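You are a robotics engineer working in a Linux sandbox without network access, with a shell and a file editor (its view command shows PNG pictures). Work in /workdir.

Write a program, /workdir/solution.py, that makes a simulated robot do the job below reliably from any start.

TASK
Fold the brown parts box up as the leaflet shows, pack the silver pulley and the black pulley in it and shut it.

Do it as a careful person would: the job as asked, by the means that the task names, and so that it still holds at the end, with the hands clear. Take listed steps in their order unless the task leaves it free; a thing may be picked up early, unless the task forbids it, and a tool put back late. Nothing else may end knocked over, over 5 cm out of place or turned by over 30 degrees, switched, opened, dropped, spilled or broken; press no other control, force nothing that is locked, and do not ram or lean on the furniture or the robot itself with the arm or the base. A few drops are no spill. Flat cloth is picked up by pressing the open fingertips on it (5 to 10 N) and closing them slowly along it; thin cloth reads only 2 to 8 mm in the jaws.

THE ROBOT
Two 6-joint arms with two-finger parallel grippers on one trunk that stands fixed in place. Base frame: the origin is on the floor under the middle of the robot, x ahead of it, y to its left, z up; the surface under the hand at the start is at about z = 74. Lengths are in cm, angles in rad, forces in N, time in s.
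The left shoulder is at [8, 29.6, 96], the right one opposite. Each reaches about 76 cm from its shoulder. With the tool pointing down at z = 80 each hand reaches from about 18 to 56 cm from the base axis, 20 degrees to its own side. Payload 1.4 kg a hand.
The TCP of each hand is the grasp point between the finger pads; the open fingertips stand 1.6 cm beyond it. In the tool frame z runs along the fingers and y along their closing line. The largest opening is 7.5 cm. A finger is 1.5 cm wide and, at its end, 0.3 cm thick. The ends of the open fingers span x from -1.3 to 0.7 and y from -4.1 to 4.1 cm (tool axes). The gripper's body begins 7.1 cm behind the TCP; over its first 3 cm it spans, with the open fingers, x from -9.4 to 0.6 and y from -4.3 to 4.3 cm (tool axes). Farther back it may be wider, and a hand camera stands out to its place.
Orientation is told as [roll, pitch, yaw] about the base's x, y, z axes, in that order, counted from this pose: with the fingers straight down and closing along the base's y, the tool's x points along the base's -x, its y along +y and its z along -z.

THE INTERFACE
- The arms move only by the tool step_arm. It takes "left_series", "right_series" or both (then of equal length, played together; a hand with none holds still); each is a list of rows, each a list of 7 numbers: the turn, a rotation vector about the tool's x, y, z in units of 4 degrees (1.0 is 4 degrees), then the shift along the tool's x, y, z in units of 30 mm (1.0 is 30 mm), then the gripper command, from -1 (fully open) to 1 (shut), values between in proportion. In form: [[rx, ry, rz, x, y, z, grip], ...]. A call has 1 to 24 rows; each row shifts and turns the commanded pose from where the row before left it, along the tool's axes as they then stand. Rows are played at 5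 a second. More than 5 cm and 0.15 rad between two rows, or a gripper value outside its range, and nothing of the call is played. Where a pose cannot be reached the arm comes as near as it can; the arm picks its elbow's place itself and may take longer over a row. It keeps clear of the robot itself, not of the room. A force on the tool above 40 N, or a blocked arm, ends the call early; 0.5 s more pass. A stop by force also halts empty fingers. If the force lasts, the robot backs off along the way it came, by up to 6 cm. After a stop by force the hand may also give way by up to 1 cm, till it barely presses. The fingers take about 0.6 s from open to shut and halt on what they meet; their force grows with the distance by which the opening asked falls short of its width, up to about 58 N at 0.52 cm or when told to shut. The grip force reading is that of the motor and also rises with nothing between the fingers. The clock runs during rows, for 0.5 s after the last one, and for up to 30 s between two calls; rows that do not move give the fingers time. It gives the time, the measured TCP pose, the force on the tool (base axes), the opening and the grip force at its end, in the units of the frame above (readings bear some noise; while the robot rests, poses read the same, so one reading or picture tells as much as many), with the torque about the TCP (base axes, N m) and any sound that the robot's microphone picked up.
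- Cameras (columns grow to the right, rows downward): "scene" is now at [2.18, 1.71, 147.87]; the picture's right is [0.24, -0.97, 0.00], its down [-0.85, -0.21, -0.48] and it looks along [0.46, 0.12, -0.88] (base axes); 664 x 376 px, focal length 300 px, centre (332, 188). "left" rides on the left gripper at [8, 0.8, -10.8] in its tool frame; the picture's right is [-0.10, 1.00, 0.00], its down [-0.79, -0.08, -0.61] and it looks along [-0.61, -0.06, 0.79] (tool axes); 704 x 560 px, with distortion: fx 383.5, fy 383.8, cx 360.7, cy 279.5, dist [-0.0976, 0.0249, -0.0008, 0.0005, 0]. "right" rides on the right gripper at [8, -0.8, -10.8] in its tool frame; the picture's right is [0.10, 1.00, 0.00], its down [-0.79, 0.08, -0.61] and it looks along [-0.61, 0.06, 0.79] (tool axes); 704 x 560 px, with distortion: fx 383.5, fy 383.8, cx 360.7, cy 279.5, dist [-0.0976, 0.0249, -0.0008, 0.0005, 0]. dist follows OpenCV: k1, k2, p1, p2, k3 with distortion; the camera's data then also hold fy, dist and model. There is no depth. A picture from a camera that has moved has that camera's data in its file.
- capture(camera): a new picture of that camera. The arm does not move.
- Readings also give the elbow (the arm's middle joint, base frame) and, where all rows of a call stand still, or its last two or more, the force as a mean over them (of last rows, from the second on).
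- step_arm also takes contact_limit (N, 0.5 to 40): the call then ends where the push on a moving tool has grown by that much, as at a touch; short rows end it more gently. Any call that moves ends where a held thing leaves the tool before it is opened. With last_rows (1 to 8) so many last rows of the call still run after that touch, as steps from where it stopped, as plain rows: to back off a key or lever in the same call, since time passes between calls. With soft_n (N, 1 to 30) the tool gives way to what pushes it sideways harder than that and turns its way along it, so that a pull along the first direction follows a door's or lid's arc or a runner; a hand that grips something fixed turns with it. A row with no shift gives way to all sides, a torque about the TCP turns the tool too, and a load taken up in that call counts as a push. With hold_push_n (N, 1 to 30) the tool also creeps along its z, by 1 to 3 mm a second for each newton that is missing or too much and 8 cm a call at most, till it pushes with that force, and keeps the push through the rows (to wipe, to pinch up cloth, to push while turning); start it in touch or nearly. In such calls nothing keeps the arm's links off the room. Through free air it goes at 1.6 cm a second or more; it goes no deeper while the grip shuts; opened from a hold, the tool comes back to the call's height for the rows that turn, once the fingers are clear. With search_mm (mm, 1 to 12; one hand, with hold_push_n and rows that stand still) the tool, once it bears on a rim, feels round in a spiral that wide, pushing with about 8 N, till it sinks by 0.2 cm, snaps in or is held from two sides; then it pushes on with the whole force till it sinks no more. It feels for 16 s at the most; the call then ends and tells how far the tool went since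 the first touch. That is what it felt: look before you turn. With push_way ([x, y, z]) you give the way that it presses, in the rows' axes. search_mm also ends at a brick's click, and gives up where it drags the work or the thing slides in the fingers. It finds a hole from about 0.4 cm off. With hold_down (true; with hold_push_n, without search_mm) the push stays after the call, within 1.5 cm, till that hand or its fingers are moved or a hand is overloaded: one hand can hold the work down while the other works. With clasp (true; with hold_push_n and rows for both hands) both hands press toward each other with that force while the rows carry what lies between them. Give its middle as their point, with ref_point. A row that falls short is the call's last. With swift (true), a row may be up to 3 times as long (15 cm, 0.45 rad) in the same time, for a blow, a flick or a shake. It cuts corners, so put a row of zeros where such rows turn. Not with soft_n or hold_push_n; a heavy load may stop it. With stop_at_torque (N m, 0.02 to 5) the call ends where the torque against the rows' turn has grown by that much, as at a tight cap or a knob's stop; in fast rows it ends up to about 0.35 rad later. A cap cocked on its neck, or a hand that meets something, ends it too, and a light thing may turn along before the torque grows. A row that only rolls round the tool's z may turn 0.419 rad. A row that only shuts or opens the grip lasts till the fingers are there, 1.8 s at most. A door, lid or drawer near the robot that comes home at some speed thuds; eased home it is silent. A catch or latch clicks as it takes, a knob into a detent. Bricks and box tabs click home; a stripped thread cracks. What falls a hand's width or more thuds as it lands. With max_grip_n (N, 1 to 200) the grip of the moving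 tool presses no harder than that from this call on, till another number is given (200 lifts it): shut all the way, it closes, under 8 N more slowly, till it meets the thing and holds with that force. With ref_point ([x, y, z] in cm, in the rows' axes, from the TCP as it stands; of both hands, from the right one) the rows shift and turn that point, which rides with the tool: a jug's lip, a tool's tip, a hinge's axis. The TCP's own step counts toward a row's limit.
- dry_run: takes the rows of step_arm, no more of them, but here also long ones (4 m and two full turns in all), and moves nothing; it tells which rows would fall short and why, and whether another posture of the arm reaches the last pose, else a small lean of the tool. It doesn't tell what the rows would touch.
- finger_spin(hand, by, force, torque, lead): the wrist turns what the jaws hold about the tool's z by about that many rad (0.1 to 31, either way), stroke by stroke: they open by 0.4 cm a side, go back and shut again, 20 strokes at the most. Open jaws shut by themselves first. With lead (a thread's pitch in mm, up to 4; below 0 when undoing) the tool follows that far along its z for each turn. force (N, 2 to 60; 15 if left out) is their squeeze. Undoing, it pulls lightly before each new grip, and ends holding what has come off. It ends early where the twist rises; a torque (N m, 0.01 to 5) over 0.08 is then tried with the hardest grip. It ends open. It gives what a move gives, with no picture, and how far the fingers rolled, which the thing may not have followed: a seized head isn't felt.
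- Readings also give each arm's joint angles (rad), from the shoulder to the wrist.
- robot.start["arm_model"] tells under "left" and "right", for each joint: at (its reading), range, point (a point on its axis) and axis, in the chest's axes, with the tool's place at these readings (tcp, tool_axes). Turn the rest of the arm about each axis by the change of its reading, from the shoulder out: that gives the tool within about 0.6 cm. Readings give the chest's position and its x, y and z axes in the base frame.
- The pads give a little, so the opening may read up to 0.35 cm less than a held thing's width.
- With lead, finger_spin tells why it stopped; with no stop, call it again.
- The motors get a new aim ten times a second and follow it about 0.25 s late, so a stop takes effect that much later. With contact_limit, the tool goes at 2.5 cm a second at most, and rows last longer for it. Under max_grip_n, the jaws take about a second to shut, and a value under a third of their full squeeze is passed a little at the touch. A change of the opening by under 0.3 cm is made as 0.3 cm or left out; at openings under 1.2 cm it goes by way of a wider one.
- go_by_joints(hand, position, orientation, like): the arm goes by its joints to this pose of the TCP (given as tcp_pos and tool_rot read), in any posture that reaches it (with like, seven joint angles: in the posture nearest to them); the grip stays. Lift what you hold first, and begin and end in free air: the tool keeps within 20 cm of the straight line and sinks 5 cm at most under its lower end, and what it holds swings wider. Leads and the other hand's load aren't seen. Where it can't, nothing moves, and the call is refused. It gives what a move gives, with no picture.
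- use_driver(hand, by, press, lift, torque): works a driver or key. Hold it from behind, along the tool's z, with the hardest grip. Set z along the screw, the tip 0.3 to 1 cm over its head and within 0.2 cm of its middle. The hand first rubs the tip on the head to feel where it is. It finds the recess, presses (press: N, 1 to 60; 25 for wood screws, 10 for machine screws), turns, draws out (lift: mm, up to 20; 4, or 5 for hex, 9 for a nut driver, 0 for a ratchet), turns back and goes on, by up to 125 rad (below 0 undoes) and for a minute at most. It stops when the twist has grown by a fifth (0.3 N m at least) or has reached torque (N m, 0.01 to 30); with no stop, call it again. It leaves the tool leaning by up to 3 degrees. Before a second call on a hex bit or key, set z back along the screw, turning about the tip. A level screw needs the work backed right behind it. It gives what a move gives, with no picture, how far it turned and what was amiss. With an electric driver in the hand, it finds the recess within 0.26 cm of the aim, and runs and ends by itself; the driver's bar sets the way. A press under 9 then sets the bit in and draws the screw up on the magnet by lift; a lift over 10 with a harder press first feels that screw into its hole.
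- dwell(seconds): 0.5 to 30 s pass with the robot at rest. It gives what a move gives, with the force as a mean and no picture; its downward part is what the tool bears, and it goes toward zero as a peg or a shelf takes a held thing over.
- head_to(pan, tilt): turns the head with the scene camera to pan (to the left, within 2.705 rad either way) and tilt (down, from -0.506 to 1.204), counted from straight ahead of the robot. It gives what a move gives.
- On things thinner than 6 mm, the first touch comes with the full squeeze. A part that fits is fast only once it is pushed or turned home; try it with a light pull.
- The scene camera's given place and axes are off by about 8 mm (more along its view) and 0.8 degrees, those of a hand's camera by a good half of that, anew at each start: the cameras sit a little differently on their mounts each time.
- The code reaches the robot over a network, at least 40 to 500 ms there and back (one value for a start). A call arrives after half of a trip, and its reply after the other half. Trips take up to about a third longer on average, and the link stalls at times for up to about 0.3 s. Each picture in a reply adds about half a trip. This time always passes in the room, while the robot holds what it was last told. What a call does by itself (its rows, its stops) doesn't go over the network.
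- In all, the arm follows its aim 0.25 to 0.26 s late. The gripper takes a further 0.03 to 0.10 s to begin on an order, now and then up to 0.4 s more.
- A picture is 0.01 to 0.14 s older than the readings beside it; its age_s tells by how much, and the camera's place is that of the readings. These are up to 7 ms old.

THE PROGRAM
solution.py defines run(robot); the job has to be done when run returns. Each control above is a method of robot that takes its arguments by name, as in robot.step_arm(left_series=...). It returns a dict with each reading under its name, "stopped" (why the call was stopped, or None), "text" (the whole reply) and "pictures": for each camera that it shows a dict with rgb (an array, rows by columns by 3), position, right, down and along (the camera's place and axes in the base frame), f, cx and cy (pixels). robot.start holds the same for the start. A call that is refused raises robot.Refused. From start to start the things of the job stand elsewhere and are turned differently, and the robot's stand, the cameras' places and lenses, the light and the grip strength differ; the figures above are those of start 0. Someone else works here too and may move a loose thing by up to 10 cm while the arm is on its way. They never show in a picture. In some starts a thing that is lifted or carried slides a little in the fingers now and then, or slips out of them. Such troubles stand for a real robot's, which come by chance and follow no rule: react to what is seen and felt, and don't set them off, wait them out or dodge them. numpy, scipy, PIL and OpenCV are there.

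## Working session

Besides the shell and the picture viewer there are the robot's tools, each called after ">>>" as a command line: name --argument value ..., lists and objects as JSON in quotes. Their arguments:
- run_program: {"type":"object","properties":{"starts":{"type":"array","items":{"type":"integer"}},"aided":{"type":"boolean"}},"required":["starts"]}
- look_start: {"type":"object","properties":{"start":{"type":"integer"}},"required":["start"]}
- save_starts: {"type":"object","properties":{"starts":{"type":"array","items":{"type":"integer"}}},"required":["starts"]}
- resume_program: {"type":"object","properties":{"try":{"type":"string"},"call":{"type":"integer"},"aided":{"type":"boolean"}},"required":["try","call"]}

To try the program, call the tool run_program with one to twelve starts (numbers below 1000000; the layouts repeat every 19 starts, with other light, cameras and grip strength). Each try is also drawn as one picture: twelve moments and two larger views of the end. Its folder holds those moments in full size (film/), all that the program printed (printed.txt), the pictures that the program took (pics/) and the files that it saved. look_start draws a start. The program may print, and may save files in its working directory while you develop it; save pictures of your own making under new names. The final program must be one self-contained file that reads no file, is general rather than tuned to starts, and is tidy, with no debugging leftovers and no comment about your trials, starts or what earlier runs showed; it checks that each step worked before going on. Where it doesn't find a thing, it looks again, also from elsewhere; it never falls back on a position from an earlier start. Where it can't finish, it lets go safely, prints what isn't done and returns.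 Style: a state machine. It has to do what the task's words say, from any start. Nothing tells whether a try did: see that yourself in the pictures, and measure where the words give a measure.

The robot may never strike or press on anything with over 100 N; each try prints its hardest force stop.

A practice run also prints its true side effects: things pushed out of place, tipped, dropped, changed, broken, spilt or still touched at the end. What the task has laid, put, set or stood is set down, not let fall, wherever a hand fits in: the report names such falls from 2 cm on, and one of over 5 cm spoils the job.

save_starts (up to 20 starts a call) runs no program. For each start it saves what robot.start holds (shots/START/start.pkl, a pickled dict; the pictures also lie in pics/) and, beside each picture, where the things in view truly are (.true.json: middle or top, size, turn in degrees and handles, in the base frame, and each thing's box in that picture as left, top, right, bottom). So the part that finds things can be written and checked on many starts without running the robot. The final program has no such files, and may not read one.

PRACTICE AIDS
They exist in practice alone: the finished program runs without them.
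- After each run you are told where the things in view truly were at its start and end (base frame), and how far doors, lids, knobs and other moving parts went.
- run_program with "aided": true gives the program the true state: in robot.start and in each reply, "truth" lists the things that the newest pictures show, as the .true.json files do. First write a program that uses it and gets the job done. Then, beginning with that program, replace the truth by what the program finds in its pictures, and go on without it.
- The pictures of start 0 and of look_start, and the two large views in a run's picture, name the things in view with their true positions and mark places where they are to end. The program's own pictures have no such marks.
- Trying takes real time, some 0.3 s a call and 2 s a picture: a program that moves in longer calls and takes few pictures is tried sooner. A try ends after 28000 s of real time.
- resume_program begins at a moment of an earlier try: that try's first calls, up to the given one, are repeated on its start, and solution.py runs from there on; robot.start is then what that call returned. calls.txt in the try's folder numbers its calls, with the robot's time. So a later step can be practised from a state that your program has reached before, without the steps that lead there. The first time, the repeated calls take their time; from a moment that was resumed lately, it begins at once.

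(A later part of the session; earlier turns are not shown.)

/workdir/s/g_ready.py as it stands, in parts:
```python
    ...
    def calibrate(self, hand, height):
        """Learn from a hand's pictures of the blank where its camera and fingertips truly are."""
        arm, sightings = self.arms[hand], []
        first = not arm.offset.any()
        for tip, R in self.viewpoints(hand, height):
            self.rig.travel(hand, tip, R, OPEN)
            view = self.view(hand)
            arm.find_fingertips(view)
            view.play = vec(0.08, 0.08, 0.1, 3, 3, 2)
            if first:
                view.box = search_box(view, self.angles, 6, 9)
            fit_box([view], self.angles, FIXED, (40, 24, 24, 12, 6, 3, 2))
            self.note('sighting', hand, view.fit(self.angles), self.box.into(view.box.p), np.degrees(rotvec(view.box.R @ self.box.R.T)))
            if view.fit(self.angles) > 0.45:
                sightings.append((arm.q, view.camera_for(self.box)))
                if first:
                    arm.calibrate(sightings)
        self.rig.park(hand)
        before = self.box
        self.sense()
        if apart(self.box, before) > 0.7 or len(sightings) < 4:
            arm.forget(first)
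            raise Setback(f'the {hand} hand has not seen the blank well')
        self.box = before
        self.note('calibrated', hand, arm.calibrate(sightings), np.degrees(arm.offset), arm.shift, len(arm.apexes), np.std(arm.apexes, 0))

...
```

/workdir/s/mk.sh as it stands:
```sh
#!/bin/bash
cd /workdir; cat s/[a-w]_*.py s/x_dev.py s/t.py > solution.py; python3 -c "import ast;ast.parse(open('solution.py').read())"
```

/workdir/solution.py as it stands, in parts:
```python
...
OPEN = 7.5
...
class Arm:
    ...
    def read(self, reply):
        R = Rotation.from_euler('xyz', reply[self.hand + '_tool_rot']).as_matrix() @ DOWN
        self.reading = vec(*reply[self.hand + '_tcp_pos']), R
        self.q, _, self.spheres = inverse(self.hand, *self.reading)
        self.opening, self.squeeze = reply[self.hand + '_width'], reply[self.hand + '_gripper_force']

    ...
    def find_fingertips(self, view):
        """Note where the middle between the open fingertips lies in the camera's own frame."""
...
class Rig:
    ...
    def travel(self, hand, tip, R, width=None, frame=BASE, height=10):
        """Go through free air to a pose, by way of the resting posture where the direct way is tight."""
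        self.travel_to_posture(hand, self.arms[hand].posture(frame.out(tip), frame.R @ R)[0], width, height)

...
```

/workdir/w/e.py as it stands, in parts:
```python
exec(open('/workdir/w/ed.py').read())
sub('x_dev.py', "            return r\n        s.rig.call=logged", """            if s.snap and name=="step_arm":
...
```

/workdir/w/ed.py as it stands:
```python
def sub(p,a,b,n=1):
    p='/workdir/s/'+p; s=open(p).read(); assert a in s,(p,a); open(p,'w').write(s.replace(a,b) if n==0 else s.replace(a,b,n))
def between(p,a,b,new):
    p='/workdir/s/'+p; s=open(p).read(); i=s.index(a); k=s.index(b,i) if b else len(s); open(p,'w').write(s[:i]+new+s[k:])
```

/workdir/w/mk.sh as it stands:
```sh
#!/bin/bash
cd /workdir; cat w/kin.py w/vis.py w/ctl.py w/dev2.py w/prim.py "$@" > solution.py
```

```bash
cd /workdir; python3 - <<'E'
exec(open('/workdir/w/ed.py').read())
sub('g_ready.py',"""            self.rig.travel(hand, tip, R, OPEN)
            view = self.view(hand)
            arm.find_fingertips(view)""","""            try:
                self.rig.travel(hand, tip, R, OPEN)
            except Setback:
                continue
            view = self.view(hand)
            arm.find_fingertips(view)""")
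E
sh s/mk.sh; python3 -c "import ast;ast.parse(open('solution.py').read())"; cat s/h_fold.py
```

```text
    # ---- folding

    def pinch_at(self, name):
        fold = FOLDS[name]
        pinches = [Pinch(fold, hand, along, flip, pitch) for hand in SIGN for along in np.linspace(-fold.slack, fold.slack, 5)
                   for flip in (0, 1) for pitch in (-24, -12, 0, 12, 22)]
        for p in pinches: p.flat = int(self.angle(name) < 9)
        avoid = Shape(self.angles).rims(without=[name] + ['front wall'] * (name == 'inner wall'))
        pinch = pinches[self.pick([(p.hand, p.keys(), 0.25 * abs(p.R[2, 0])) for p in pinches], 'the ' + name, avoid)]
        self.note('pinch', name, pinch.hand, pinch.point, math.degrees(math.asin(pinch.R[2, 0])))
        self.rig.park(OTHER[pinch.hand])
        return pinch

    def hover(self, hand, way, height=10, close_look=True):
        planned = self.box
        self.approach(hand, way, height)
        self.sense(hand if close_look else None)
        if apart(self.box, planned) > 2.5:
            raise Setback('the box has moved')

    def inspect(self, name):
        """Look along a panel from above, and find the angles of its crease and of those that it carries anew."""
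        options = [(hand, [Pinch(FOLDS[name], hand, 0, flip, pitch).way(0, 6, lift=8)], 0.002 * abs(pitch)) for hand in SIGN for flip in (0, 1) for pitch in (-24, -12, 0, 12, 22)]
        hand, ways, _ = options[self.pick(options, 'the ' + name, self.obstacles(), 0)]
        self.rig.park(OTHER[hand])
        self.approach(hand, ways[0])
        self.sense(hand, [(crease, -50 if crease in EARS else -1, 112) for crease in NAMES if CARRIES[NAMES.index(name), NAMES.index(crease)]]
                   + [('wall top', -1, 80)] * (name == 'inner wall'))

    def reach_out(self, name):
        """How far beyond its crease a panel reaches, with what it carries."""
        shape, fold = Shape(self.angles), FOLDS[name]
        carried = CARRIES[NAMES.index(name)][RIM_PANEL] & ~np.isin(RIM_PANEL, [NAMES.index(ear) for ear in EARS]) & (np.abs(RIM[:, 1] + 16.7) > 0.15)
        return float(((shape.points()[carried, :2] - fold.point) @ fold.outward).max())

    def land(self, pinch, name, roll, wide, press):
        """Come down astride the panel and stand the inner finger on the card."""
        aside = pinch.out * np.clip(pinch.inset + self.reach_out(name) + 0.8 - wide, 0, 1.5)
        above = [pinch.way(-2.3, wide, lift=lift) for lift in (7, 1)]
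        self.hover(pinch.hand, above[0]._replace(tip=above[0].tip + aside))
        self.steer(pinch.hand, [above[1]._replace(tip=above[1].tip + aside), pinch.way(-2.3, wide, lift=0.6, rows=2)], (1, 1, 0), 3, max_grip_n=200)
        self.move(pinch.hand, [pinch.way(-2.3, wide, 0, 2), pinch.way(roll, wide, press, 4)])

    def leave_pinch(self, pinch, name, roll, width, press, also=()):
        wide = min(OPEN, max(6.3, width + 1))
        self.move(pinch.hand, [pinch.way(roll, width + 0.3, press, jaws=min(OPEN, width + 1)), pinch.way(roll, wide, press * 0.8, 2),
                               pinch.way(roll, wide, 0, 5), pinch.way(roll * 0.8, wide, lift=3.5), pinch.way(0, wide, lift=7)], max_grip_n=200)
        self.sense(pinch.hand, [(name, -1, 112), *also] + [('wall top', -1, 45)] * (name == 'inner wall'))

    def bite(self, name):
        """Take a flat panel between its cut edge and its crease and roll the hand, far enough for the panel to stay off the mat."""
        pinch, press = self.pinch_at(name), 26
        hand, arm, length = pinch.hand, self.arms[pinch.hand], pinch.edge(max(self.angle(name), 0))[0]
        pinch.inset = 2.4
        wide, clear = pinch.inset + length, self.reach_out(name) + 0.7 - length

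        def sliding(aside, lift, push=NONE, rows=1):
            way = pinch.tilted(1.5 * self.dip, wide, lift=lift)
            return Way(way.tip + pinch.out * aside, way.R, wide, push, rows)
        self.hover(hand, pinch.way(0, wide, lift=7))
        self.steer(hand, [sliding(clear, 5), sliding(clear, 1.2), sliding(clear, 1.2, rows=2)], max_grip_n=200)
        self.move(hand, [sliding(clear, 0, -Z * 3, 4), sliding(-0.5, 0, -Z * 3 - pinch.out * 3, 5)])
        for dip in self.dip + vec(0, -0.1, 0.08, -0.18):
            if self.catch_crease(pinch, length, dip, press):
                ways = [pinch.way(roll, length, press, 2, jaws=length - 0.9) for roll in range(0, ROLL + 1, 4)]
                self.move(hand, [way._replace(push=way.push - 9 * pinch.out) for way in ways])
                break
        if arm.squeeze > 10:
            self.rig.wait(12)
        self.note('held', name, self.arms[hand].opening)
        self.leave_pinch(pinch, name, ROLL * (arm.squeeze > 10), length, press)

    def catch_crease(self, pinch, length, dip, press):
        """Slide the inner finger up to the crease under a light load, then press it in and squeeze. Tells whether it holds there."""
        hand, arm, ways = pinch.hand, self.arms[pinch.hand], []
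        for width in np.linspace(length + 2.4, length + 0.03, 9):
            pinch.inset = width - length + 0.4
            ways.append(pinch.tilted(dip, width, 13, rows=1 if ways else 4))
        self.move(hand, ways + [pinch.tilted(0.8 * dip, width, press, 5)], max_grip_n=30)
        self.move(hand, [pinch.tilted(0.8 * dip, width, press, rows, length - 0.9) for rows in (4, 2)], max_grip_n=23)
        self.note('catch', float(dip), length - arm.opening, arm.squeeze)
        if 0.08 < length - arm.opening < 0.44 and arm.squeeze > 14:
            return True
        self.move(hand, [pinch.tilted(dip, length, 0, 4), pinch.tilted(dip, length + 1, lift=0.7, rows=3)], max_grip_n=200)
        pinch.inset = 1.7
        self.move(hand, [pinch.tilted(dip, length + 2.4, lift=0.7, rows=3), pinch.tilted(1.5 * dip, length + 2.4, 3, 3)])
        return False

    def lift(self, name, angle):
        """Bend up a panel that is too low to slide along a finger. Its edge sticks to the outer pad, and the jaws close
        faster than it comes, so that the slipping inner finger keeps up the squeeze."""
        pinch, now, press = self.pinch_at(name), self.angle(name), 25
        hand, arm, reach, (out, height) = pinch.hand, self.arms[pinch.hand], self.reach_out(name), pinch.edge(now)
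        pinch.inset = 6.9 - reach
        self.land(pinch, name, -1, OPEN, press)
        for roll in (-1, 3):
            self.move(hand, [pinch.way(roll, min(arm.opening, pinch.inset + out), press, rows, pinch.inset + out - 2) for rows in (4, 2)], max_grip_n=11)
        height, arm.width, ways = height + 0.25, arm.opening, []
        now, inset = pinch.holding(roll, arm.opening + 0.2, height), pinch.inset
        self.note('holding', now, pinch.inset, height)
        for share in np.linspace(0.08, 1, 12):
            pinch.inset = max(0.3, inset - self.slip * share)
            roll, width = pinch.touching(now + share * (angle - now), height)
            ways.append(pinch.way(min(roll, ROLL), width - 0.2, press))
        self.move(hand, ways, max_grip_n=30)
        self.rig.wait(12)
        self.note('held', name, self.arms[hand].opening, self.arms[hand].squeeze)
        self.leave_pinch(pinch, name, min(roll, ROLL), width, press)

    def bend(self, name, angle):
        """Bend a steep panel over to that angle and hold it there, so that the crease sets."""
        pinch, now, press = self.pinch_at(name), min(self.angle(name), 88), 25
        hand, reach, height = pinch.hand, max(self.reach_out(name), 0.3), pinch.edge(now)[1] - 0.4
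        pinch.inset = np.clip(6.9 - reach, 0.9, 5.3)
        self.land(pinch, name, 3, min(OPEN, pinch.inset + reach + 1), press)
        short = pinch.fingertip_short()
        bears = pinch.fold.load and short < 1 and angle > 140
        steps = pinch.course(now, height, min(angle, 140) if bears or short >= 1 else angle)
        for stage in np.array_split(steps, 4):
            self.move(hand, [pinch.way(roll, width, press, 2) for roll, width in stage], max_grip_n=200)
        roll, width = steps[-1]
        if bears:
            self.move(hand, [pinch.bearing(140 + share * (angle - 140), short, roll * (1 - 0.8 * share), width + 0.5 * share, -pinch.fold.load * (Z + 0.2 * pinch.out), 3)
                             for share in (0.2, 0.4, 0.6, 0.8, 1, 1)])
        self.rig.wait(15)
        self.note('held', name, self.arms[hand].opening, self.arms[hand].squeeze)
        self.move(hand, [pinch.way(roll, width + 0.3, press, 10 if bears else 1)])
        ears = [ear for ear in EARS if bears and ear.startswith(name[:4])]
        self.angles.update(dict.fromkeys(ears, -22))
        self.leave_pinch(pinch, name, roll, width, press, [(ear, -50, 5) for ear in ears])

    dip, slip = 0.34, 1.2

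    def crease(self, name, goal, most):
        """Work on a panel till it stays at the goal angle, bending it no farther than `most`."""
        for _ in range(10):
            if self.angle(name) >= goal:
                return
            if self.angle(name) < 9:
                self.bite(name)
            elif self.angle(name) < 42:
                self.lift(name, min(most, 85))
            else:
                self.bend(name, most)
            self.mark(name)
        raise Setback(f'the {name} does not stay up')

    def fold_ear(self, name, goal=150):
        """Sweep an ear round with the shut fingertips and hold it there. Its side wall is leant out before,
        so that the ear clears the floor, and is set upright again once both its ears are in."""
        side, start = name.split()[0] + ' side', min(self.angles[name], 60) - (25 if self.angles[name] < 20 else 35)
        last = all(self.angles[ear] > 60 for ear in EARS if ear != name and ear.startswith(name[:4]))
        sweeps = [Sweep(name, hand, R, follow) for hand in SIGN for R, _ in upright_tools((0, 14, 25)) for follow in (0, 0.3, 0.6)]
        options = [(s.hand, [s.way(start, lift=6)] + [s.way(a) for a in (start, 20, 80, goal)], s.penalty()) for s in sweeps]
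        i, (holder, hold) = self.pick_with_holder(options, [(x, y) for x in (-4, 4) for y in (-12, -4, 4, 14, 22)], 'the ' + name)
        sweep, hand, way = sweeps[i], sweeps[i].hand, sweeps[i].way
        self.note('ear', hand, holder, hold.tip, sweep.R[:, 2], sweep.R[:, 0], sweep.follow, options[i][2])
        self.rig.park(hand)
        self.hold_down(holder, hold, 12)
        self.hover(hand, way(start, lift=6))
        self.steer(hand, [sweep.at_side(120, 1, lift=3.5), sweep.at_side(120, 1, rows=4)], max_grip_n=200)
        self.steer(hand, [sweep.at_side(95, 1, rows=3)])
        self.move(hand, [sweep.at_side(66, 1, 0.7, rows=6), sweep.at_side(66, 1, 0.7, rows=2)])
        self.move(hand, [sweep.at_side(105, 1, rows=3), sweep.at_side(105, 1, lift=3.5), way(start, lift=5)])
        self.steer(hand, [way(start, rows=5)])
        for stage in np.array_split(np.linspace(start, goal, 30), 5):
            self.steer(hand, [way(a, 0.7) for a in stage], axes=(0.5, 0.5, 0.5))
        self.move(hand, [way(goal, 0.7, rows=2)])
        self.rig.wait(10)
        self.note('held', name)
        self.move(hand, [way(a, height=1.2) for a in np.linspace(goal, 45, 10)] + [way(45, lift=5)])
        if last:
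            self.steer(hand, [sweep.at_side(50, -1, lift=4), sweep.at_side(50, -1, rows=4)])
            self.steer(hand, [sweep.at_side(80, -1, rows=4)])
            self.move(hand, [sweep.at_side(98, -1, 2, rows=5), sweep.at_side(98, -1, 2, rows=4)])
            self.move(hand, [sweep.at_side(65, -1, rows=4), sweep.at_side(65, -1, lift=4), way(45, lift=6)])
        self.let_go(holder)
        self.angles[side] = 89 if last else 80
        self.sense(hand, [(name, -50, 115), (side, 65, 98)])

    def crease_top(self):
        """Push the inner wall upright, take it by its root and roll the hand, so that the narrow wall top stands up too."""
        name, press = 'inner wall', 32
        pinch = self.pinch_at(name)
        hand, arm, pinch.inset = pinch.hand, self.arms[pinch.hand], 2.2
        span, wide = pinch.inset + CARD / 2, min(OPEN, pinch.inset + self.reach_out(name) + 0.8)
        self.land(pinch, name, -20 / wide, wide, press / 2)
        self.move(hand, [pinch.way(-17 / w, w, press / 2, 2) for w in np.linspace(wide - 0.5, span, 6)] + [pinch.way(-20 / span, span, press, 3)])
        self.move(hand, [pinch.way(-20 / span, span, press, jaws=0), pinch.way(-20 / span, span, press, 4, jaws=0)], max_grip_n=28)
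        for roll in (-4, 0, 4, 8, 12, 16, 24, 32, 40):
            span, pinch.inset = arm.opening, arm.opening + 0.3
            self.move(hand, [pinch.way(roll, span, press, 2, jaws=0)] * 2)
        self.rig.wait(10)
        self.note('held', name, arm.opening)
        self.move(hand, [pinch.way(roll, span, press * roll / 60, 2, jaws=0) for roll in (30, 20, 12)])
        tip = pinch.way(12, span).tip
        self.move(hand, [Way(tip + Z * dz, about(pinch.axis, 12) @ pinch.R, width, rows=3) for dz, width in ((0.2, 1.5), (1, 3), (2, 5), (8, 5))], max_grip_n=200)
        self.sense(hand, [('inner wall', 0, 100), ('wall top', 20, 55)])

    def swing_front(self, angle=58):
        """Take the hem by its faces and swing the front wall up by it, while the other hand holds the box down."""
        now, top, hem = self.angles['front wall'], self.angles['wall top'], self.angle('inner wall')
        clamps = [Clamp(hand, yaw, pitch, x) for hand in SIGN for yaw in (0, 180) for pitch in (-30, -20, -10, 0, 12, 24) for x in (-4, -2, 0, 2, 4)]
        options = [(c.hand, [c.astride(now, top, hem, 4, 6)] + [c.astride(wall, top, hem, 4) for wall in (now, 35, angle)], 0.002 * abs(c.x) + 0.1 * abs(c.R[2, 0])) for c in clamps]
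        i, (holder, hold) = self.pick_with_holder(options, [(0, y) for y in (0, 3.5, 11, 15)], 'the hem')
        clamp, hand = clamps[i], clamps[i].hand
        self.note('swing', hand, clamp.x, clamp.R[:, 0], hold.tip, hold.R[:, 0])
        self.rig.park(hand)
        self.hold_down(holder, hold, 24)
        self.hover(hand, clamp.astride(now, top, hem, 4, 6))
        self.steer(hand, [clamp.astride(now, top, hem, 4, 3.5, 3)], max_grip_n=200)
        self.steer(hand, [clamp.astride(now, top, hem, 4, rows=4)])
        self.move(hand, [clamp.astride(now, top, hem, 0, rows=8)], max_grip_n=30)
        for stage in np.array_split(np.linspace(now + 4, angle, 12), 4):
            self.steer(hand, [clamp.astride(wall, top, hem, 0, 0, 2, np.interp(wall, (8, 25, 35, angle), (0, 13, 13, 6))) for wall in stage], axes=(0.5, 0.5, 0.5))
        self.rig.wait(12)
        self.note('held', 'front wall', self.arms[hand].opening)
        held = 0.12 < self.arms[hand].opening < 0.6
        self.move(hand, [clamp.astride(wall, top, hem, 0, rows=2) for wall in np.linspace(angle, 30, 5)])
        self.move(hand, [clamp.astride(30, top, hem, 4, rows=4), clamp.astride(30, top, hem, 4, 7)], max_grip_n=200)
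        self.let_go(holder)
        self.sense(None, [('front wall', 20, 45)] if held else [])

    def plan_lock(self):
        """A clamp for the front wall, and how the other hand holds the box down."""
        clamps = [Clamp(hand, yaw, pitch, x) for hand in SIGN for yaw in (0, 180) for pitch in (-30, -20, -10, 0, 12, 24) for x in (-5, -2.5, 0, 2.5, 5)]
        pressing = self.worth(self.rate([(c.hand, [c.way(90, lean, 1, back=-4) for lean in (0, -22)], 0.0) for c in clamps])[0], 0.0)
        options = [(c.hand, [c.before(5), c.way(90, 50, 5), c.way(90, 0, 1)], max(0, COMFORT - worth) + 0.002 * abs(c.x)) for c, worth in zip(clamps, pressing)]
        holds = self.holds([(0, y) for y in (0, 3.5, 11, 15)])
        worth, choice = self.best_pair(options, holds, (), Shape(self.angles).rims())
        return worth, choice and (clamps[choice[0]], holds[choice[1]][1][1])

    def raise_front(self, clamp):
        hand = clamp.hand
        self.hover(hand, clamp.before(5))
        self.steer(hand, [clamp.before(1.5, 4)], max_grip_n=200)
        self.steer(hand, [clamp.before(0, 3)])
        self.move(hand, [clamp.way(25, 50, OPEN, rows=5, height=3)])
        for stage in np.array_split(np.linspace(35, 100, 15), 5):
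            self.steer(hand, [clamp.way(a, max(0, 80 - a), OPEN, heading(a + 90) * min(4, (a - 25) / 5)) for a in stage])
        self.steer(hand, [clamp.way(100, lean, OPEN, Y * 6, height=2.9) for lean in (10, 20, 30, 40, 45)])
        self.steer(hand, [clamp.on_hem(self.angle('inner wall') - 30, Y * 6, 8)])

    def roll_hem(self, clamp):
        """Close the jaws on the front wall and the hem. Where the tabs catch on the floor, the inner finger draws them up."""
        hand, arm, hem = clamp.hand, self.arms[clamp.hand], self.angle('inner wall')
        for stage in np.array_split(np.linspace(hem, 176, 15), 5):
            self.steer(hand, [clamp.on_hem(a, Y * 4 - Z * np.interp(a, (hem, hem + 25, 155), (0, 3, 0))) for a in stage], axes=(1, 0.3, 0.6), max_grip_n=15)
            if arm.opening > arm.width + 1.2:
                raise Setback('the hem does not go over the ears')
        for lean, squeeze in ((0, 15), (9, 26), (15, 36)):
            self.move(hand, [clamp.shut(lean, Y * 2 + Z * lean / 5), clamp.shut(0, Y * 2)], max_grip_n=squeeze)
            if arm.opening < 1.15:
                break
        else:
            raise Setback('the inner wall does not come up to the ears')

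    def press_hem(self, clamp):
        """Lean the squeezing jaws inward, so that the inner finger draws the hem down. Tells whether its tabs clicked home."""
        clicks = self.rig.clicks
        for lean, squeeze, press in ((-18, 26, 20), (-22, 34, 25), (-22, 46, 28)):
            self.move(clamp.hand, [clamp.shut(0, Y * 2 - Z * press / 2)], max_grip_n=10)
            self.move(clamp.hand, [clamp.shut(0, Y * 2 - Z * press / 2), clamp.shut(lean / 2, Y * 2 - Z * press), clamp.shut(lean, Y * 2 - Z * press)], max_grip_n=squeeze)
            if self.rig.clicks >= clicks + 2:
                return True
        return False

    def lock(self):
        """Stand the front wall up and roll the hem down over the ears, while the other hand holds the box; then press the tabs home."""
        clamp, hold = self.choose(self.plan_lock, 'the front wall', 0.08)
        hand, holder, arm = clamp.hand, OTHER[clamp.hand], self.arms[clamp.hand]
        self.note('clamp', hand, clamp.x, clamp.R[:, 0], hold.tip, hold.R[:, 0])
        self.rig.park(hand)
        self.hold_down(holder, hold, 22)
        self.raise_front(clamp)
        self.mark('upright')
        self.roll_hem(clamp)
        self.let_go(holder)
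        self.rig.park(holder)
        self.mark('clamped')
        locked = self.press_hem(clamp)
        self.move(hand, [clamp.shut(-10, -Z * 5)._replace(width=arm.opening + 2)], max_grip_n=200)
        self.move(hand, [clamp.way(90, 0, arm.opening + 0.5, rows=3), clamp.way(90, 0, arm.opening + 1, back=7)])
        self.angles.update(dict.fromkeys(('front wall', 'wall top', 'inner wall', 'left front ear', 'right front ear', 'left side', 'right side'), 90))
        if not locked:
            self.angles.update({'front wall': 60, 'wall top': 55, 'inner wall': 65})
            raise Setback('the tabs have not clicked home')
        self.sense(hand)
```

>>> run_program --starts '[24,28,30,22]' --aided true

```text
start 24: the program ran to its end; ended at 1461 s after 531 calls; force stops 0; side effects: none; picture: runs/186_start24/film.png
truly, at the start (base frame, cm): brown parts box middle [40.6, 9.6, 74.1], turned -15.0 degrees; silver pulley middle [52.7, -13.5, 75.3], turned 71.0 degrees; brown parts box inside top [40.6, 9.7, 74.3], turned -15.0 degrees; black pulley middle [32.7, -10.7, 75.3], turned -24.0 degrees; brown parts box left side middle [29.9, 12.5, 74.1], turned to 0.0 degrees (shut 90.0, open 0.0); brown parts box left back ear middle [32.6, 22.2, 74.1], turned to 0.0 degrees (shut 90.0, open 0.0); brown parts box back wall middle [43.3, 19.3, 74.1], turned to -0.0 degrees (shut 90.0, open 0.0); brown parts box left lid wing middle [36.1, 31.5, 74.1], turned to 0.0 degrees (shut 90.0, open 0.0); brown parts box lid middle [45.8, 28.6, 74.1], turned to 0.0 degrees (shut 90.0, open 0.0); brown parts box left front ear middle [27.2, 2.6, 74.1], turned to 0.0 degrees (shut 90.0, open 0.0); brown parts box front wall middle [37.9, -0.2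, 74.1], turned to -0.0 degrees (shut 90.0, open 0.0); brown parts box right side middle [51.3, 6.6, 74.1], turned to 0.0 degrees (shut 90.0, open 0.0); brown parts box right back ear middle [54.0, 16.3, 74.1], turned to 0.0 degrees (shut 90.0, open 0.0); brown parts box wall top middle [37.3, -2.4, 74.1], turned to 0.0 degrees (shut 90.0, open 0.0); brown parts box inner wall middle [36.7, -4.6, 74.1], turned to 0.0 degrees (shut 90.0, open 0.0); brown parts box right lid wing middle [55.7, 26.1, 74.1], turned to 0.0 degrees (shut 90.0, open 0.0)
truly, at the end (base frame, cm): brown parts box middle [32.8, 4.7, 74.2], turned 4.0 degrees; silver pulley middle [29.5, -24.2, 75.3], turned 71.0 degrees; brown parts box inside top [32.8, 4.9, 74.3], turned 4.0 degrees; black pulley middle [41.1, -23.8, 75.3], turned -24.0 degrees; brown parts box lid flap middle [30.9, 33.4, 74.8], turned to 26.1 degrees (shut 90.0, open 0.0); brown parts box lid middle [31.5, 24.4, 74.1], turned to 0.0 degrees (shut 90.0, open 0.0); brown parts box right lid wing middle [41.6, 25.3, 74.2], turned to 0.1 degrees (shut 90.0, open 0.0); brown parts box left lid wing middle [21.3, 24.0, 74.2], turned to 0.1 degrees (shut 90.0, open 0.0); brown parts box back wall middle [32.1, 14.8, 74.1], turned to 0.0 degrees (shut 90.0, open 0.0); brown parts box right back ear middle [43.2, 15.5, 74.3], turned to 0.0 degrees (shut 90.0, open 0.0); brown parts box left back ear middle [21.1, 14.0, 74.3], turned to 1.1 degrees (shut 90.0, open 0.0); brown parts box right side middle [43.9, 5.4, 74.3], turned to 3.0 degrees (shut 90.0, open 0.0); brown parts box left side middle [21.7, 4.0, 74.3], turned to 3.8 degrees (shut 90.0, open 0.0); brown parts box front wall middle [33.4, -5.4, 74.2], turned to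 -0.0 degrees (shut 90.0, open 0.0); brown parts box right front ear middle [44.5, -4.8, 74.3], turned to 0.0 degrees (shut 90.0, open 0.0); brown parts box inner wall middle [33.7, -9.9, 74.6], turned to -0.7 degrees (shut 90.0, open 0.0)
truly, parts that move: brown parts box left side turns from 90 (shut) to 0 (open) degrees: 0 at the start, -0.2 to 10.9 on the way, 3.8 at the end; brown parts box left back ear turns from 90 (shut) to 0 (open) degrees: 0 at the start, 0 to 1.6 on the way, 1.1 at the end; brown parts box back wall turns from 90 (shut) to 0 (open) degrees: -0 at the start, -0.1 to -0 on the way, 0 at the end; brown parts box left lid wing turns from 90 (shut) to 0 (open) degrees: 0 at the start, -0.1 to 0.1 on the way, 0.1 at the end; brown parts box lid turns from 90 (shut) to 0 (open) degrees: 0 at the start, 0 to 0.1 on the way, 0 at the end; brown parts box left front ear turns from 90 (shut) to 0 (open) degrees: 0 at the start, 0 to 0.1 on the way, 0 at the end; brown parts box front wall turns from 90 (shut) to 0 (open) degrees: -0 at the start, -0.1 to 0.1 on the way, -0 at the end; brown parts box right side turns from 90 (shut) to 0 (open) degrees: 0 at the start, 0 to 16 on the way, 3 at the end

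start 28: the program ran to its end; ended at 1177 s after 517 calls; force stops 0; side effects: none; picture: runs/186_start28/film.png
truly, at the start (base frame, cm): brown parts box middle [41.4, 28.2, 74.1], turned -21.0 degrees; silver pulley middle [54.1, -6.5, 75.3], turned -109.0 degrees; brown parts box inside top [41.4, 28.4, 74.3], turned -21.0 degrees; black pulley middle [30.1, -6.8, 75.3], turned 94.0 degrees; brown parts box left side middle [31.0, 32.1, 74.1], turned to 0.0 degrees (shut 90.0, open 0.0); brown parts box left front ear middle [27.4, 22.5, 74.1], turned to 0.0 degrees (shut 90.0, open 0.0); brown parts box left back ear middle [34.5, 41.5, 74.1], turned to 0.0 degrees (shut 90.0, open 0.0); brown parts box front wall middle [37.8, 18.7, 74.1], turned to -0.0 degrees (shut 90.0, open 0.0); brown parts box back wall middle [44.9, 37.7, 74.1], turned to -0.0 degrees (shut 90.0, open 0.0); brown parts box wall top middle [37.0, 16.6, 74.1], turned to 0.0 degrees (shut 90.0, open 0.0); brown parts box inner wall middle [36.2, 14.5, 74.1], turned to 0.0 degrees (shut 90.0, open 0.0); brown parts box right side middle [51.8, 24.3, 74.1], turned to 0.0 degrees (shut 90.0, open 0.0); brown parts box left lid wing middle [38.9, 50.5, 74.1], turned to 0.0 degrees (shut 90.0, open 0.0); brown parts box right front ear middle [48.1, 14.7, 74.1], turned to 0.0 degrees (shut 90.0, open 0.0); brown parts box lid middle [48.3, 46.7, 74.1], turned to 0.0 degrees (shut 90.0, open 0.0); brown parts box right back ear middle [55.3, 33.7, 74.1], turned to 0.0 degrees (shut 90.0, open 0.0)
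truly, at the end (base frame, cm): brown parts box middle [38.2, 5.6, 74.2], turned 1.0 degrees; silver pulley middle [32.1, -25.8, 75.3], turned -109.0 degrees; brown parts box inside top [38.2, 5.8, 74.3], turned 1.0 degrees; black pulley middle [43.7, -25.5, 75.3], turned 94.0 degrees; brown parts box lid flap middle [37.7, 34.4, 74.5], turned to 14.5 degrees (shut 90.0, open 0.0); brown parts box lid middle [37.8, 25.3, 74.1], turned to 0.0 degrees (shut 90.0, open 0.0); brown parts box left lid wing middle [27.7, 25.4, 74.2], turned to 0.1 degrees (shut 90.0, open 0.0); brown parts box right lid wing middle [47.8, 25.8, 74.8], turned to 26.0 degrees (shut 90.0, open 0.0); brown parts box back wall middle [38.0, 15.7, 74.1], turned to 0.0 degrees (shut 90.0, open 0.0); brown parts box left back ear middle [27.0, 15.4, 74.2], turned to 1.1 degrees (shut 90.0, open 0.0); brown parts box right back ear middle [49.1, 15.9, 74.4], turned to 0.1 degrees (shut 90.0, open 0.0); brown parts box left side middle [27.1, 5.4, 74.2], turned to 0.0 degrees (shut 90.0, open 0.0); brown parts box right side middle [49.3, 5.8, 74.4], turned to 8.0 degrees (shut 90.0, open 0.0); brown parts box front wall middle [38.4, -4.5, 74.2], turned to -0.0 degrees (shut 90.0, open 0.0); leaflet middle [70.8, 16.6, 87.3], turned -85.0 degrees; brown parts box left front ear middle [27.4, -4.9, 74.2], turned to 0.6 degrees (shut 90.0, open 0.0)
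truly, parts that move: brown parts box left side turns from 90 (shut) to 0 (open) degrees: 0 at the start, -0.2 to 5.2 on the way, 0 at the end; brown parts box left front ear turns from 90 (shut) to 0 (open) degrees: 0 at the start, 0 to 0.6 on the way, 0.6 at the end; brown parts box left back ear turns from 90 (shut) to 0 (open) degrees: 0 at the start, 0 to 1.5 on the way, 1.1 at the end; brown parts box front wall turns from 90 (shut) to 0 (open) degrees: -0 at the start, -0.1 to 0.2 on the way, -0 at the end; brown parts box back wall turns from 90 (shut) to 0 (open) degrees: -0 at the start, -0.1 to 0.1 on the way, 0 at the end; brown parts box wall top turns from 90 (shut) to 0 (open) degrees: 0 at the start, 0 to 29.1 on the way, 12 at the end; brown parts box inner wall turns from 90 (shut) to 0 (open) degrees: 0 at the start, -1.2 to 14.1 on the way, -1.1 at the end; brown parts box right side turns from 90 (shut) to 0 (open) degrees: 0 at the start, 0 to 15.7 on the way, 8 at the end

start 30: the program ran to its end; ended at 1413 s after 565 calls; force stops 0; side effects: none; picture: runs/186_start30/film.png
truly, at the start (base frame, cm): brown parts box middle [47.7, 7.2, 74.1], turned 7.0 degrees; silver pulley middle [63.7, -22.3, 75.3], turned -145.0 degrees; brown parts box inside top [47.7, 7.3, 74.3], turned 7.0 degrees; black pulley middle [45.5, -20.2, 75.3], turned -8.0 degrees; brown parts box left back ear middle [35.5, 15.8, 74.1], turned to 0.0 degrees (shut 90.0, open 0.0); brown parts box left side middle [36.7, 5.8, 74.1], turned to 0.0 degrees (shut 90.0, open 0.0); brown parts box left lid wing middle [35.2, 25.8, 74.1], turned to 0.0 degrees (shut 90.0, open 0.0); brown parts box back wall middle [46.5, 17.2, 74.1],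 turned to -0.0 degrees (shut 90.0, open 0.0); brown parts box left front ear middle [38.0, -4.3, 74.1], turned to 0.0 degrees (shut 90.0, open 0.0); brown parts box lid middle [45.4, 26.8, 74.1], turned to 0.0 degrees (shut 90.0, open 0.0); brown parts box front wall middle [49.0, -2.9, 74.1], turned to -0.0 degrees (shut 90.0, open 0.0); brown parts box wall top middle [49.2, -5.2, 74.1], turned to 0.0 degrees (shut 90.0, open 0.0); brown parts box inner wall middle [49.5, -7.4, 74.1], turned to 0.0 degrees (shut 90.0, open 0.0); brown parts box right back ear middle [57.5, 18.5, 74.1], turned to 0.0 degrees (shut 90.0, open 0.0); brown parts box lid flap middle [44.3, 35.9, 74.1], turned to 0.0 degrees (shut 90.0, open 0.0); brown parts box right side middle [58.8, 8.5, 74.1], turned to 0.0 degrees (shut 90.0, open 0.0)
truly, at the end (base frame, cm): brown parts box middle [35.9, 3.3, 74.2], turned 5.0 degrees; silver pulley middle [37.1, -25.0, 75.3], turned -145.0 degrees; brown parts box inside top [35.9, 3.4, 74.3], turned 5.0 degrees; black pulley middle [48.7, -25.3, 75.3], turned -9.0 degrees; brown parts box lid flap middle [33.3, 31.9, 74.8], turned to 23.6 degrees (shut 90.0, open 0.0); brown parts box lid middle [34.1, 22.9, 74.1], turned to 0.0 degrees (shut 90.0, open 0.0); brown parts box left lid wing middle [23.9, 22.2, 74.2], turned to 0.2 degrees (shut 90.0, open 0.0); brown parts box right lid wing middle [44.2, 24.1, 74.2], turned to 0.1 degrees (shut 90.0, open 0.0); brown parts box back wall middle [35.0, 13.3, 74.2], turned to 0.0 degrees (shut 90.0, open 0.0); brown parts box left back ear middle [24.0, 12.3, 74.6], turned to 0.1 degrees (shut 90.0, open 0.0); brown parts box right back ear middle [46.0, 14.3, 74.2], turned to 0.0 degrees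 (shut 90.0, open 0.0); brown parts box left side middle [24.9, 2.2, 74.6], turned to 13.7 degrees (shut 90.0, open 0.0); brown parts box right side middle [47.0, 4.3, 74.2], turned to 1.2 degrees (shut 90.0, open 0.0); brown parts box front wall middle [36.8, -6.8, 74.2], turned to -0.0 degrees (shut 90.0, open 0.0); brown parts box inner wall middle [37.2, -11.3, 74.8], turned to -0.8 degrees (shut 90.0, open 0.0); brown parts box left front ear middle [25.8, -7.9, 74.6], turned to 0.0 degrees (shut 90.0, open 0.0)
truly, parts that move: brown parts box left back ear turns from 90 (shut) to 0 (open) degrees: 0 at the start, 0 to 0.1 on the way, 0.1 at the end; brown parts box left side turns from 90 (shut) to 0 (open) degrees: 0 at the start, 0 to 31.4 on the way, 13.7 at the end; brown parts box left lid wing turns from 90 (shut) to 0 (open) degrees: 0 at the start, -0.2 to 0.7 on the way, 0.2 at the end; brown parts box back wall turns from 90 (shut) to 0 (open) degrees: -0 at the start, -0.1 to 0.1 on the way, 0 at the end; brown parts box left front ear turns from 90 (shut) to 0 (open) degrees: 0 at the start, 0 to 0 on the way, 0 at the end; brown parts box lid turns from 90 (shut) to 0 (open) degrees: 0 at the start, -0.1 to 0.1 on the way, 0 at the end; brown parts box front wall turns from 90 (shut) to 0 (open) degrees: -0 at the start, -0.1 to 0.2 on the way, -0 at the end; brown parts box wall top turns from 90 (shut) to 0 (open) degrees: 0 at the start, 0 to 33.2 on the way, 14.6 at the end

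start 22: the program ran to its end; ended at 1049 s after 446 calls; force stops 0; side effects: none; picture: runs/186_start22/film.png
truly, at the start (base frame, cm): brown parts box middle [46.7, 22.5, 74.1], turned -20.0 degrees; silver pulley middle [47.9, -7.9, 75.3], turned 35.0 degrees; brown parts box inside top [46.8, 22.7, 74.3], turned -20.0 degrees; black pulley middle [49.1, 1.6, 75.3], turned -77.0 degrees; brown parts box left side middle [36.3, 26.4, 74.1], turned to 0.0 degrees (shut 90.0, open 0.0); brown parts box left front ear middle [32.8, 16.8, 74.1], turned to 0.0 degrees (shut 90.0, open 0.0); brown parts box left back ear middle [39.8, 35.8, 74.1], turned to 0.0 degrees (shut 90.0, open 0.0); brown parts box front wall middle [43.2, 13.0, 74.1], turned to -0.0 degrees (shut 90.0, open 0.0); brown parts box wall top middle [42.4, 10.9, 74.1], turned to 0.0 degrees (shut 90.0, open 0.0); brown parts box inner wall middle [41.7, 8.8, 74.1], turned to 0.0 degrees (shut 90.0, open 0.0); brown parts box back wall middle [50.2, 32.0, 74.1], turned to -0.0 degrees (shut 90.0, open 0.0); brown parts box left lid wing middle [44.1, 44.8, 74.1], turned to 0.0 degrees (shut 90.0, open 0.0); brown parts box right side middle [57.2, 18.7, 74.1], turned to 0.0 degrees (shut 90.0, open 0.0); brown parts box right front ear middle [53.6, 9.1, 74.1], turned to 0.0 degrees (shut 90.0, open 0.0); brown parts box lid middle [53.6, 41.0, 74.1], turned to 0.0 degrees (shut 90.0, open 0.0); brown parts box right back ear middle [60.6, 28.1, 74.1], turned to 0.0 degrees (shut 90.0, open 0.0)
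truly, at the end (base frame, cm): brown parts box middle [32.3, 5.3, 74.2], turned 2.0 degrees; silver pulley middle [29.1, -25.8, 75.3], turned 35.0 degrees; brown parts box inside top [32.3, 5.4, 74.3], turned 2.0 degrees; black pulley middle [40.6, -25.0, 75.3], turned -107.0 degrees; brown parts box lid flap middle [31.3, 34.0, 74.7], turned to 22.4 degrees (shut 90.0, open 0.0); brown parts box lid middle [31.6, 25.0, 74.1], turned to 0.0 degrees (shut 90.0, open 0.0); brown parts box right lid wing middle [41.7, 25.6, 74.7], turned to 21.9 degrees (shut 90.0, open 0.0); brown parts box left lid wing middle [21.5, 24.9, 74.2], turned to 0.1 degrees (shut 90.0, open 0.0); brown parts box back wall middle [31.9, 15.4, 74.2], turned to -0.0 degrees (shut 90.0, open 0.0); brown parts box right back ear middle [43.0, 15.7, 74.2], turned to 0.1 degrees (shut 90.0, open 0.0); brown parts box left back ear middle [20.9, 15.0, 74.2], turned to 0.5 degrees (shut 90.0, open 0.0); brown parts box right side middle [43.4, 5.6, 74.2], turned to 0.0 degrees (shut 90.0, open 0.0); brown parts box left side middle [21.2, 4.9, 74.2], turned to 0.0 degrees (shut 90.0, open 0.0); brown parts box front wall middle [32.6, -4.9, 74.2], turned to -0.0 degrees (shut 90.0, open 0.0); brown parts box right front ear middle [43.7, -4.6, 74.2], turned to 0.0 degrees (shut 90.0, open 0.0); brown parts box left front ear middle [21.5, -5.3, 74.2], turned to 0.4 degrees (shut 90.0, open 0.0)
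truly, parts that move: brown parts box left side turns from 90 (shut) to 0 (open) degrees: 0 at the start, -0.1 to 0 on the way, 0 at the end; brown parts box left front ear turns from 90 (shut) to 0 (open) degrees: 0 at the start, 0 to 0.4 on the way, 0.4 at the end; brown parts box left back ear turns from 90 (shut) to 0 (open) degrees: 0 at the start, 0 to 0.5 on the way, 0.5 at the end; brown parts box front wall turns from 90 (shut) to 0 (open) degrees: -0 at the start, -0.1 to 0.3 on the way, -0 at the end; brown parts box wall top turns from 90 (shut) to 0 (open) degrees: 0 at the start, 0 to 29.7 on the way, 10.1 at the end; brown parts box inner wall turns from 90 (shut) to 0 (open) degrees: 0 at the start, -1.2 to 14.5 on the way, -0.5 at the end; brown parts box back wall turns from 90 (shut) to 0 (open) degrees: -0 at the start, -0.1 to 0.1 on the way, -0 at the end; brown parts box left lid wing turns from 90 (shut) to 0 (open) degrees: 0 at the start, 0 to 0.7 on the way, 0.1 at the end
```

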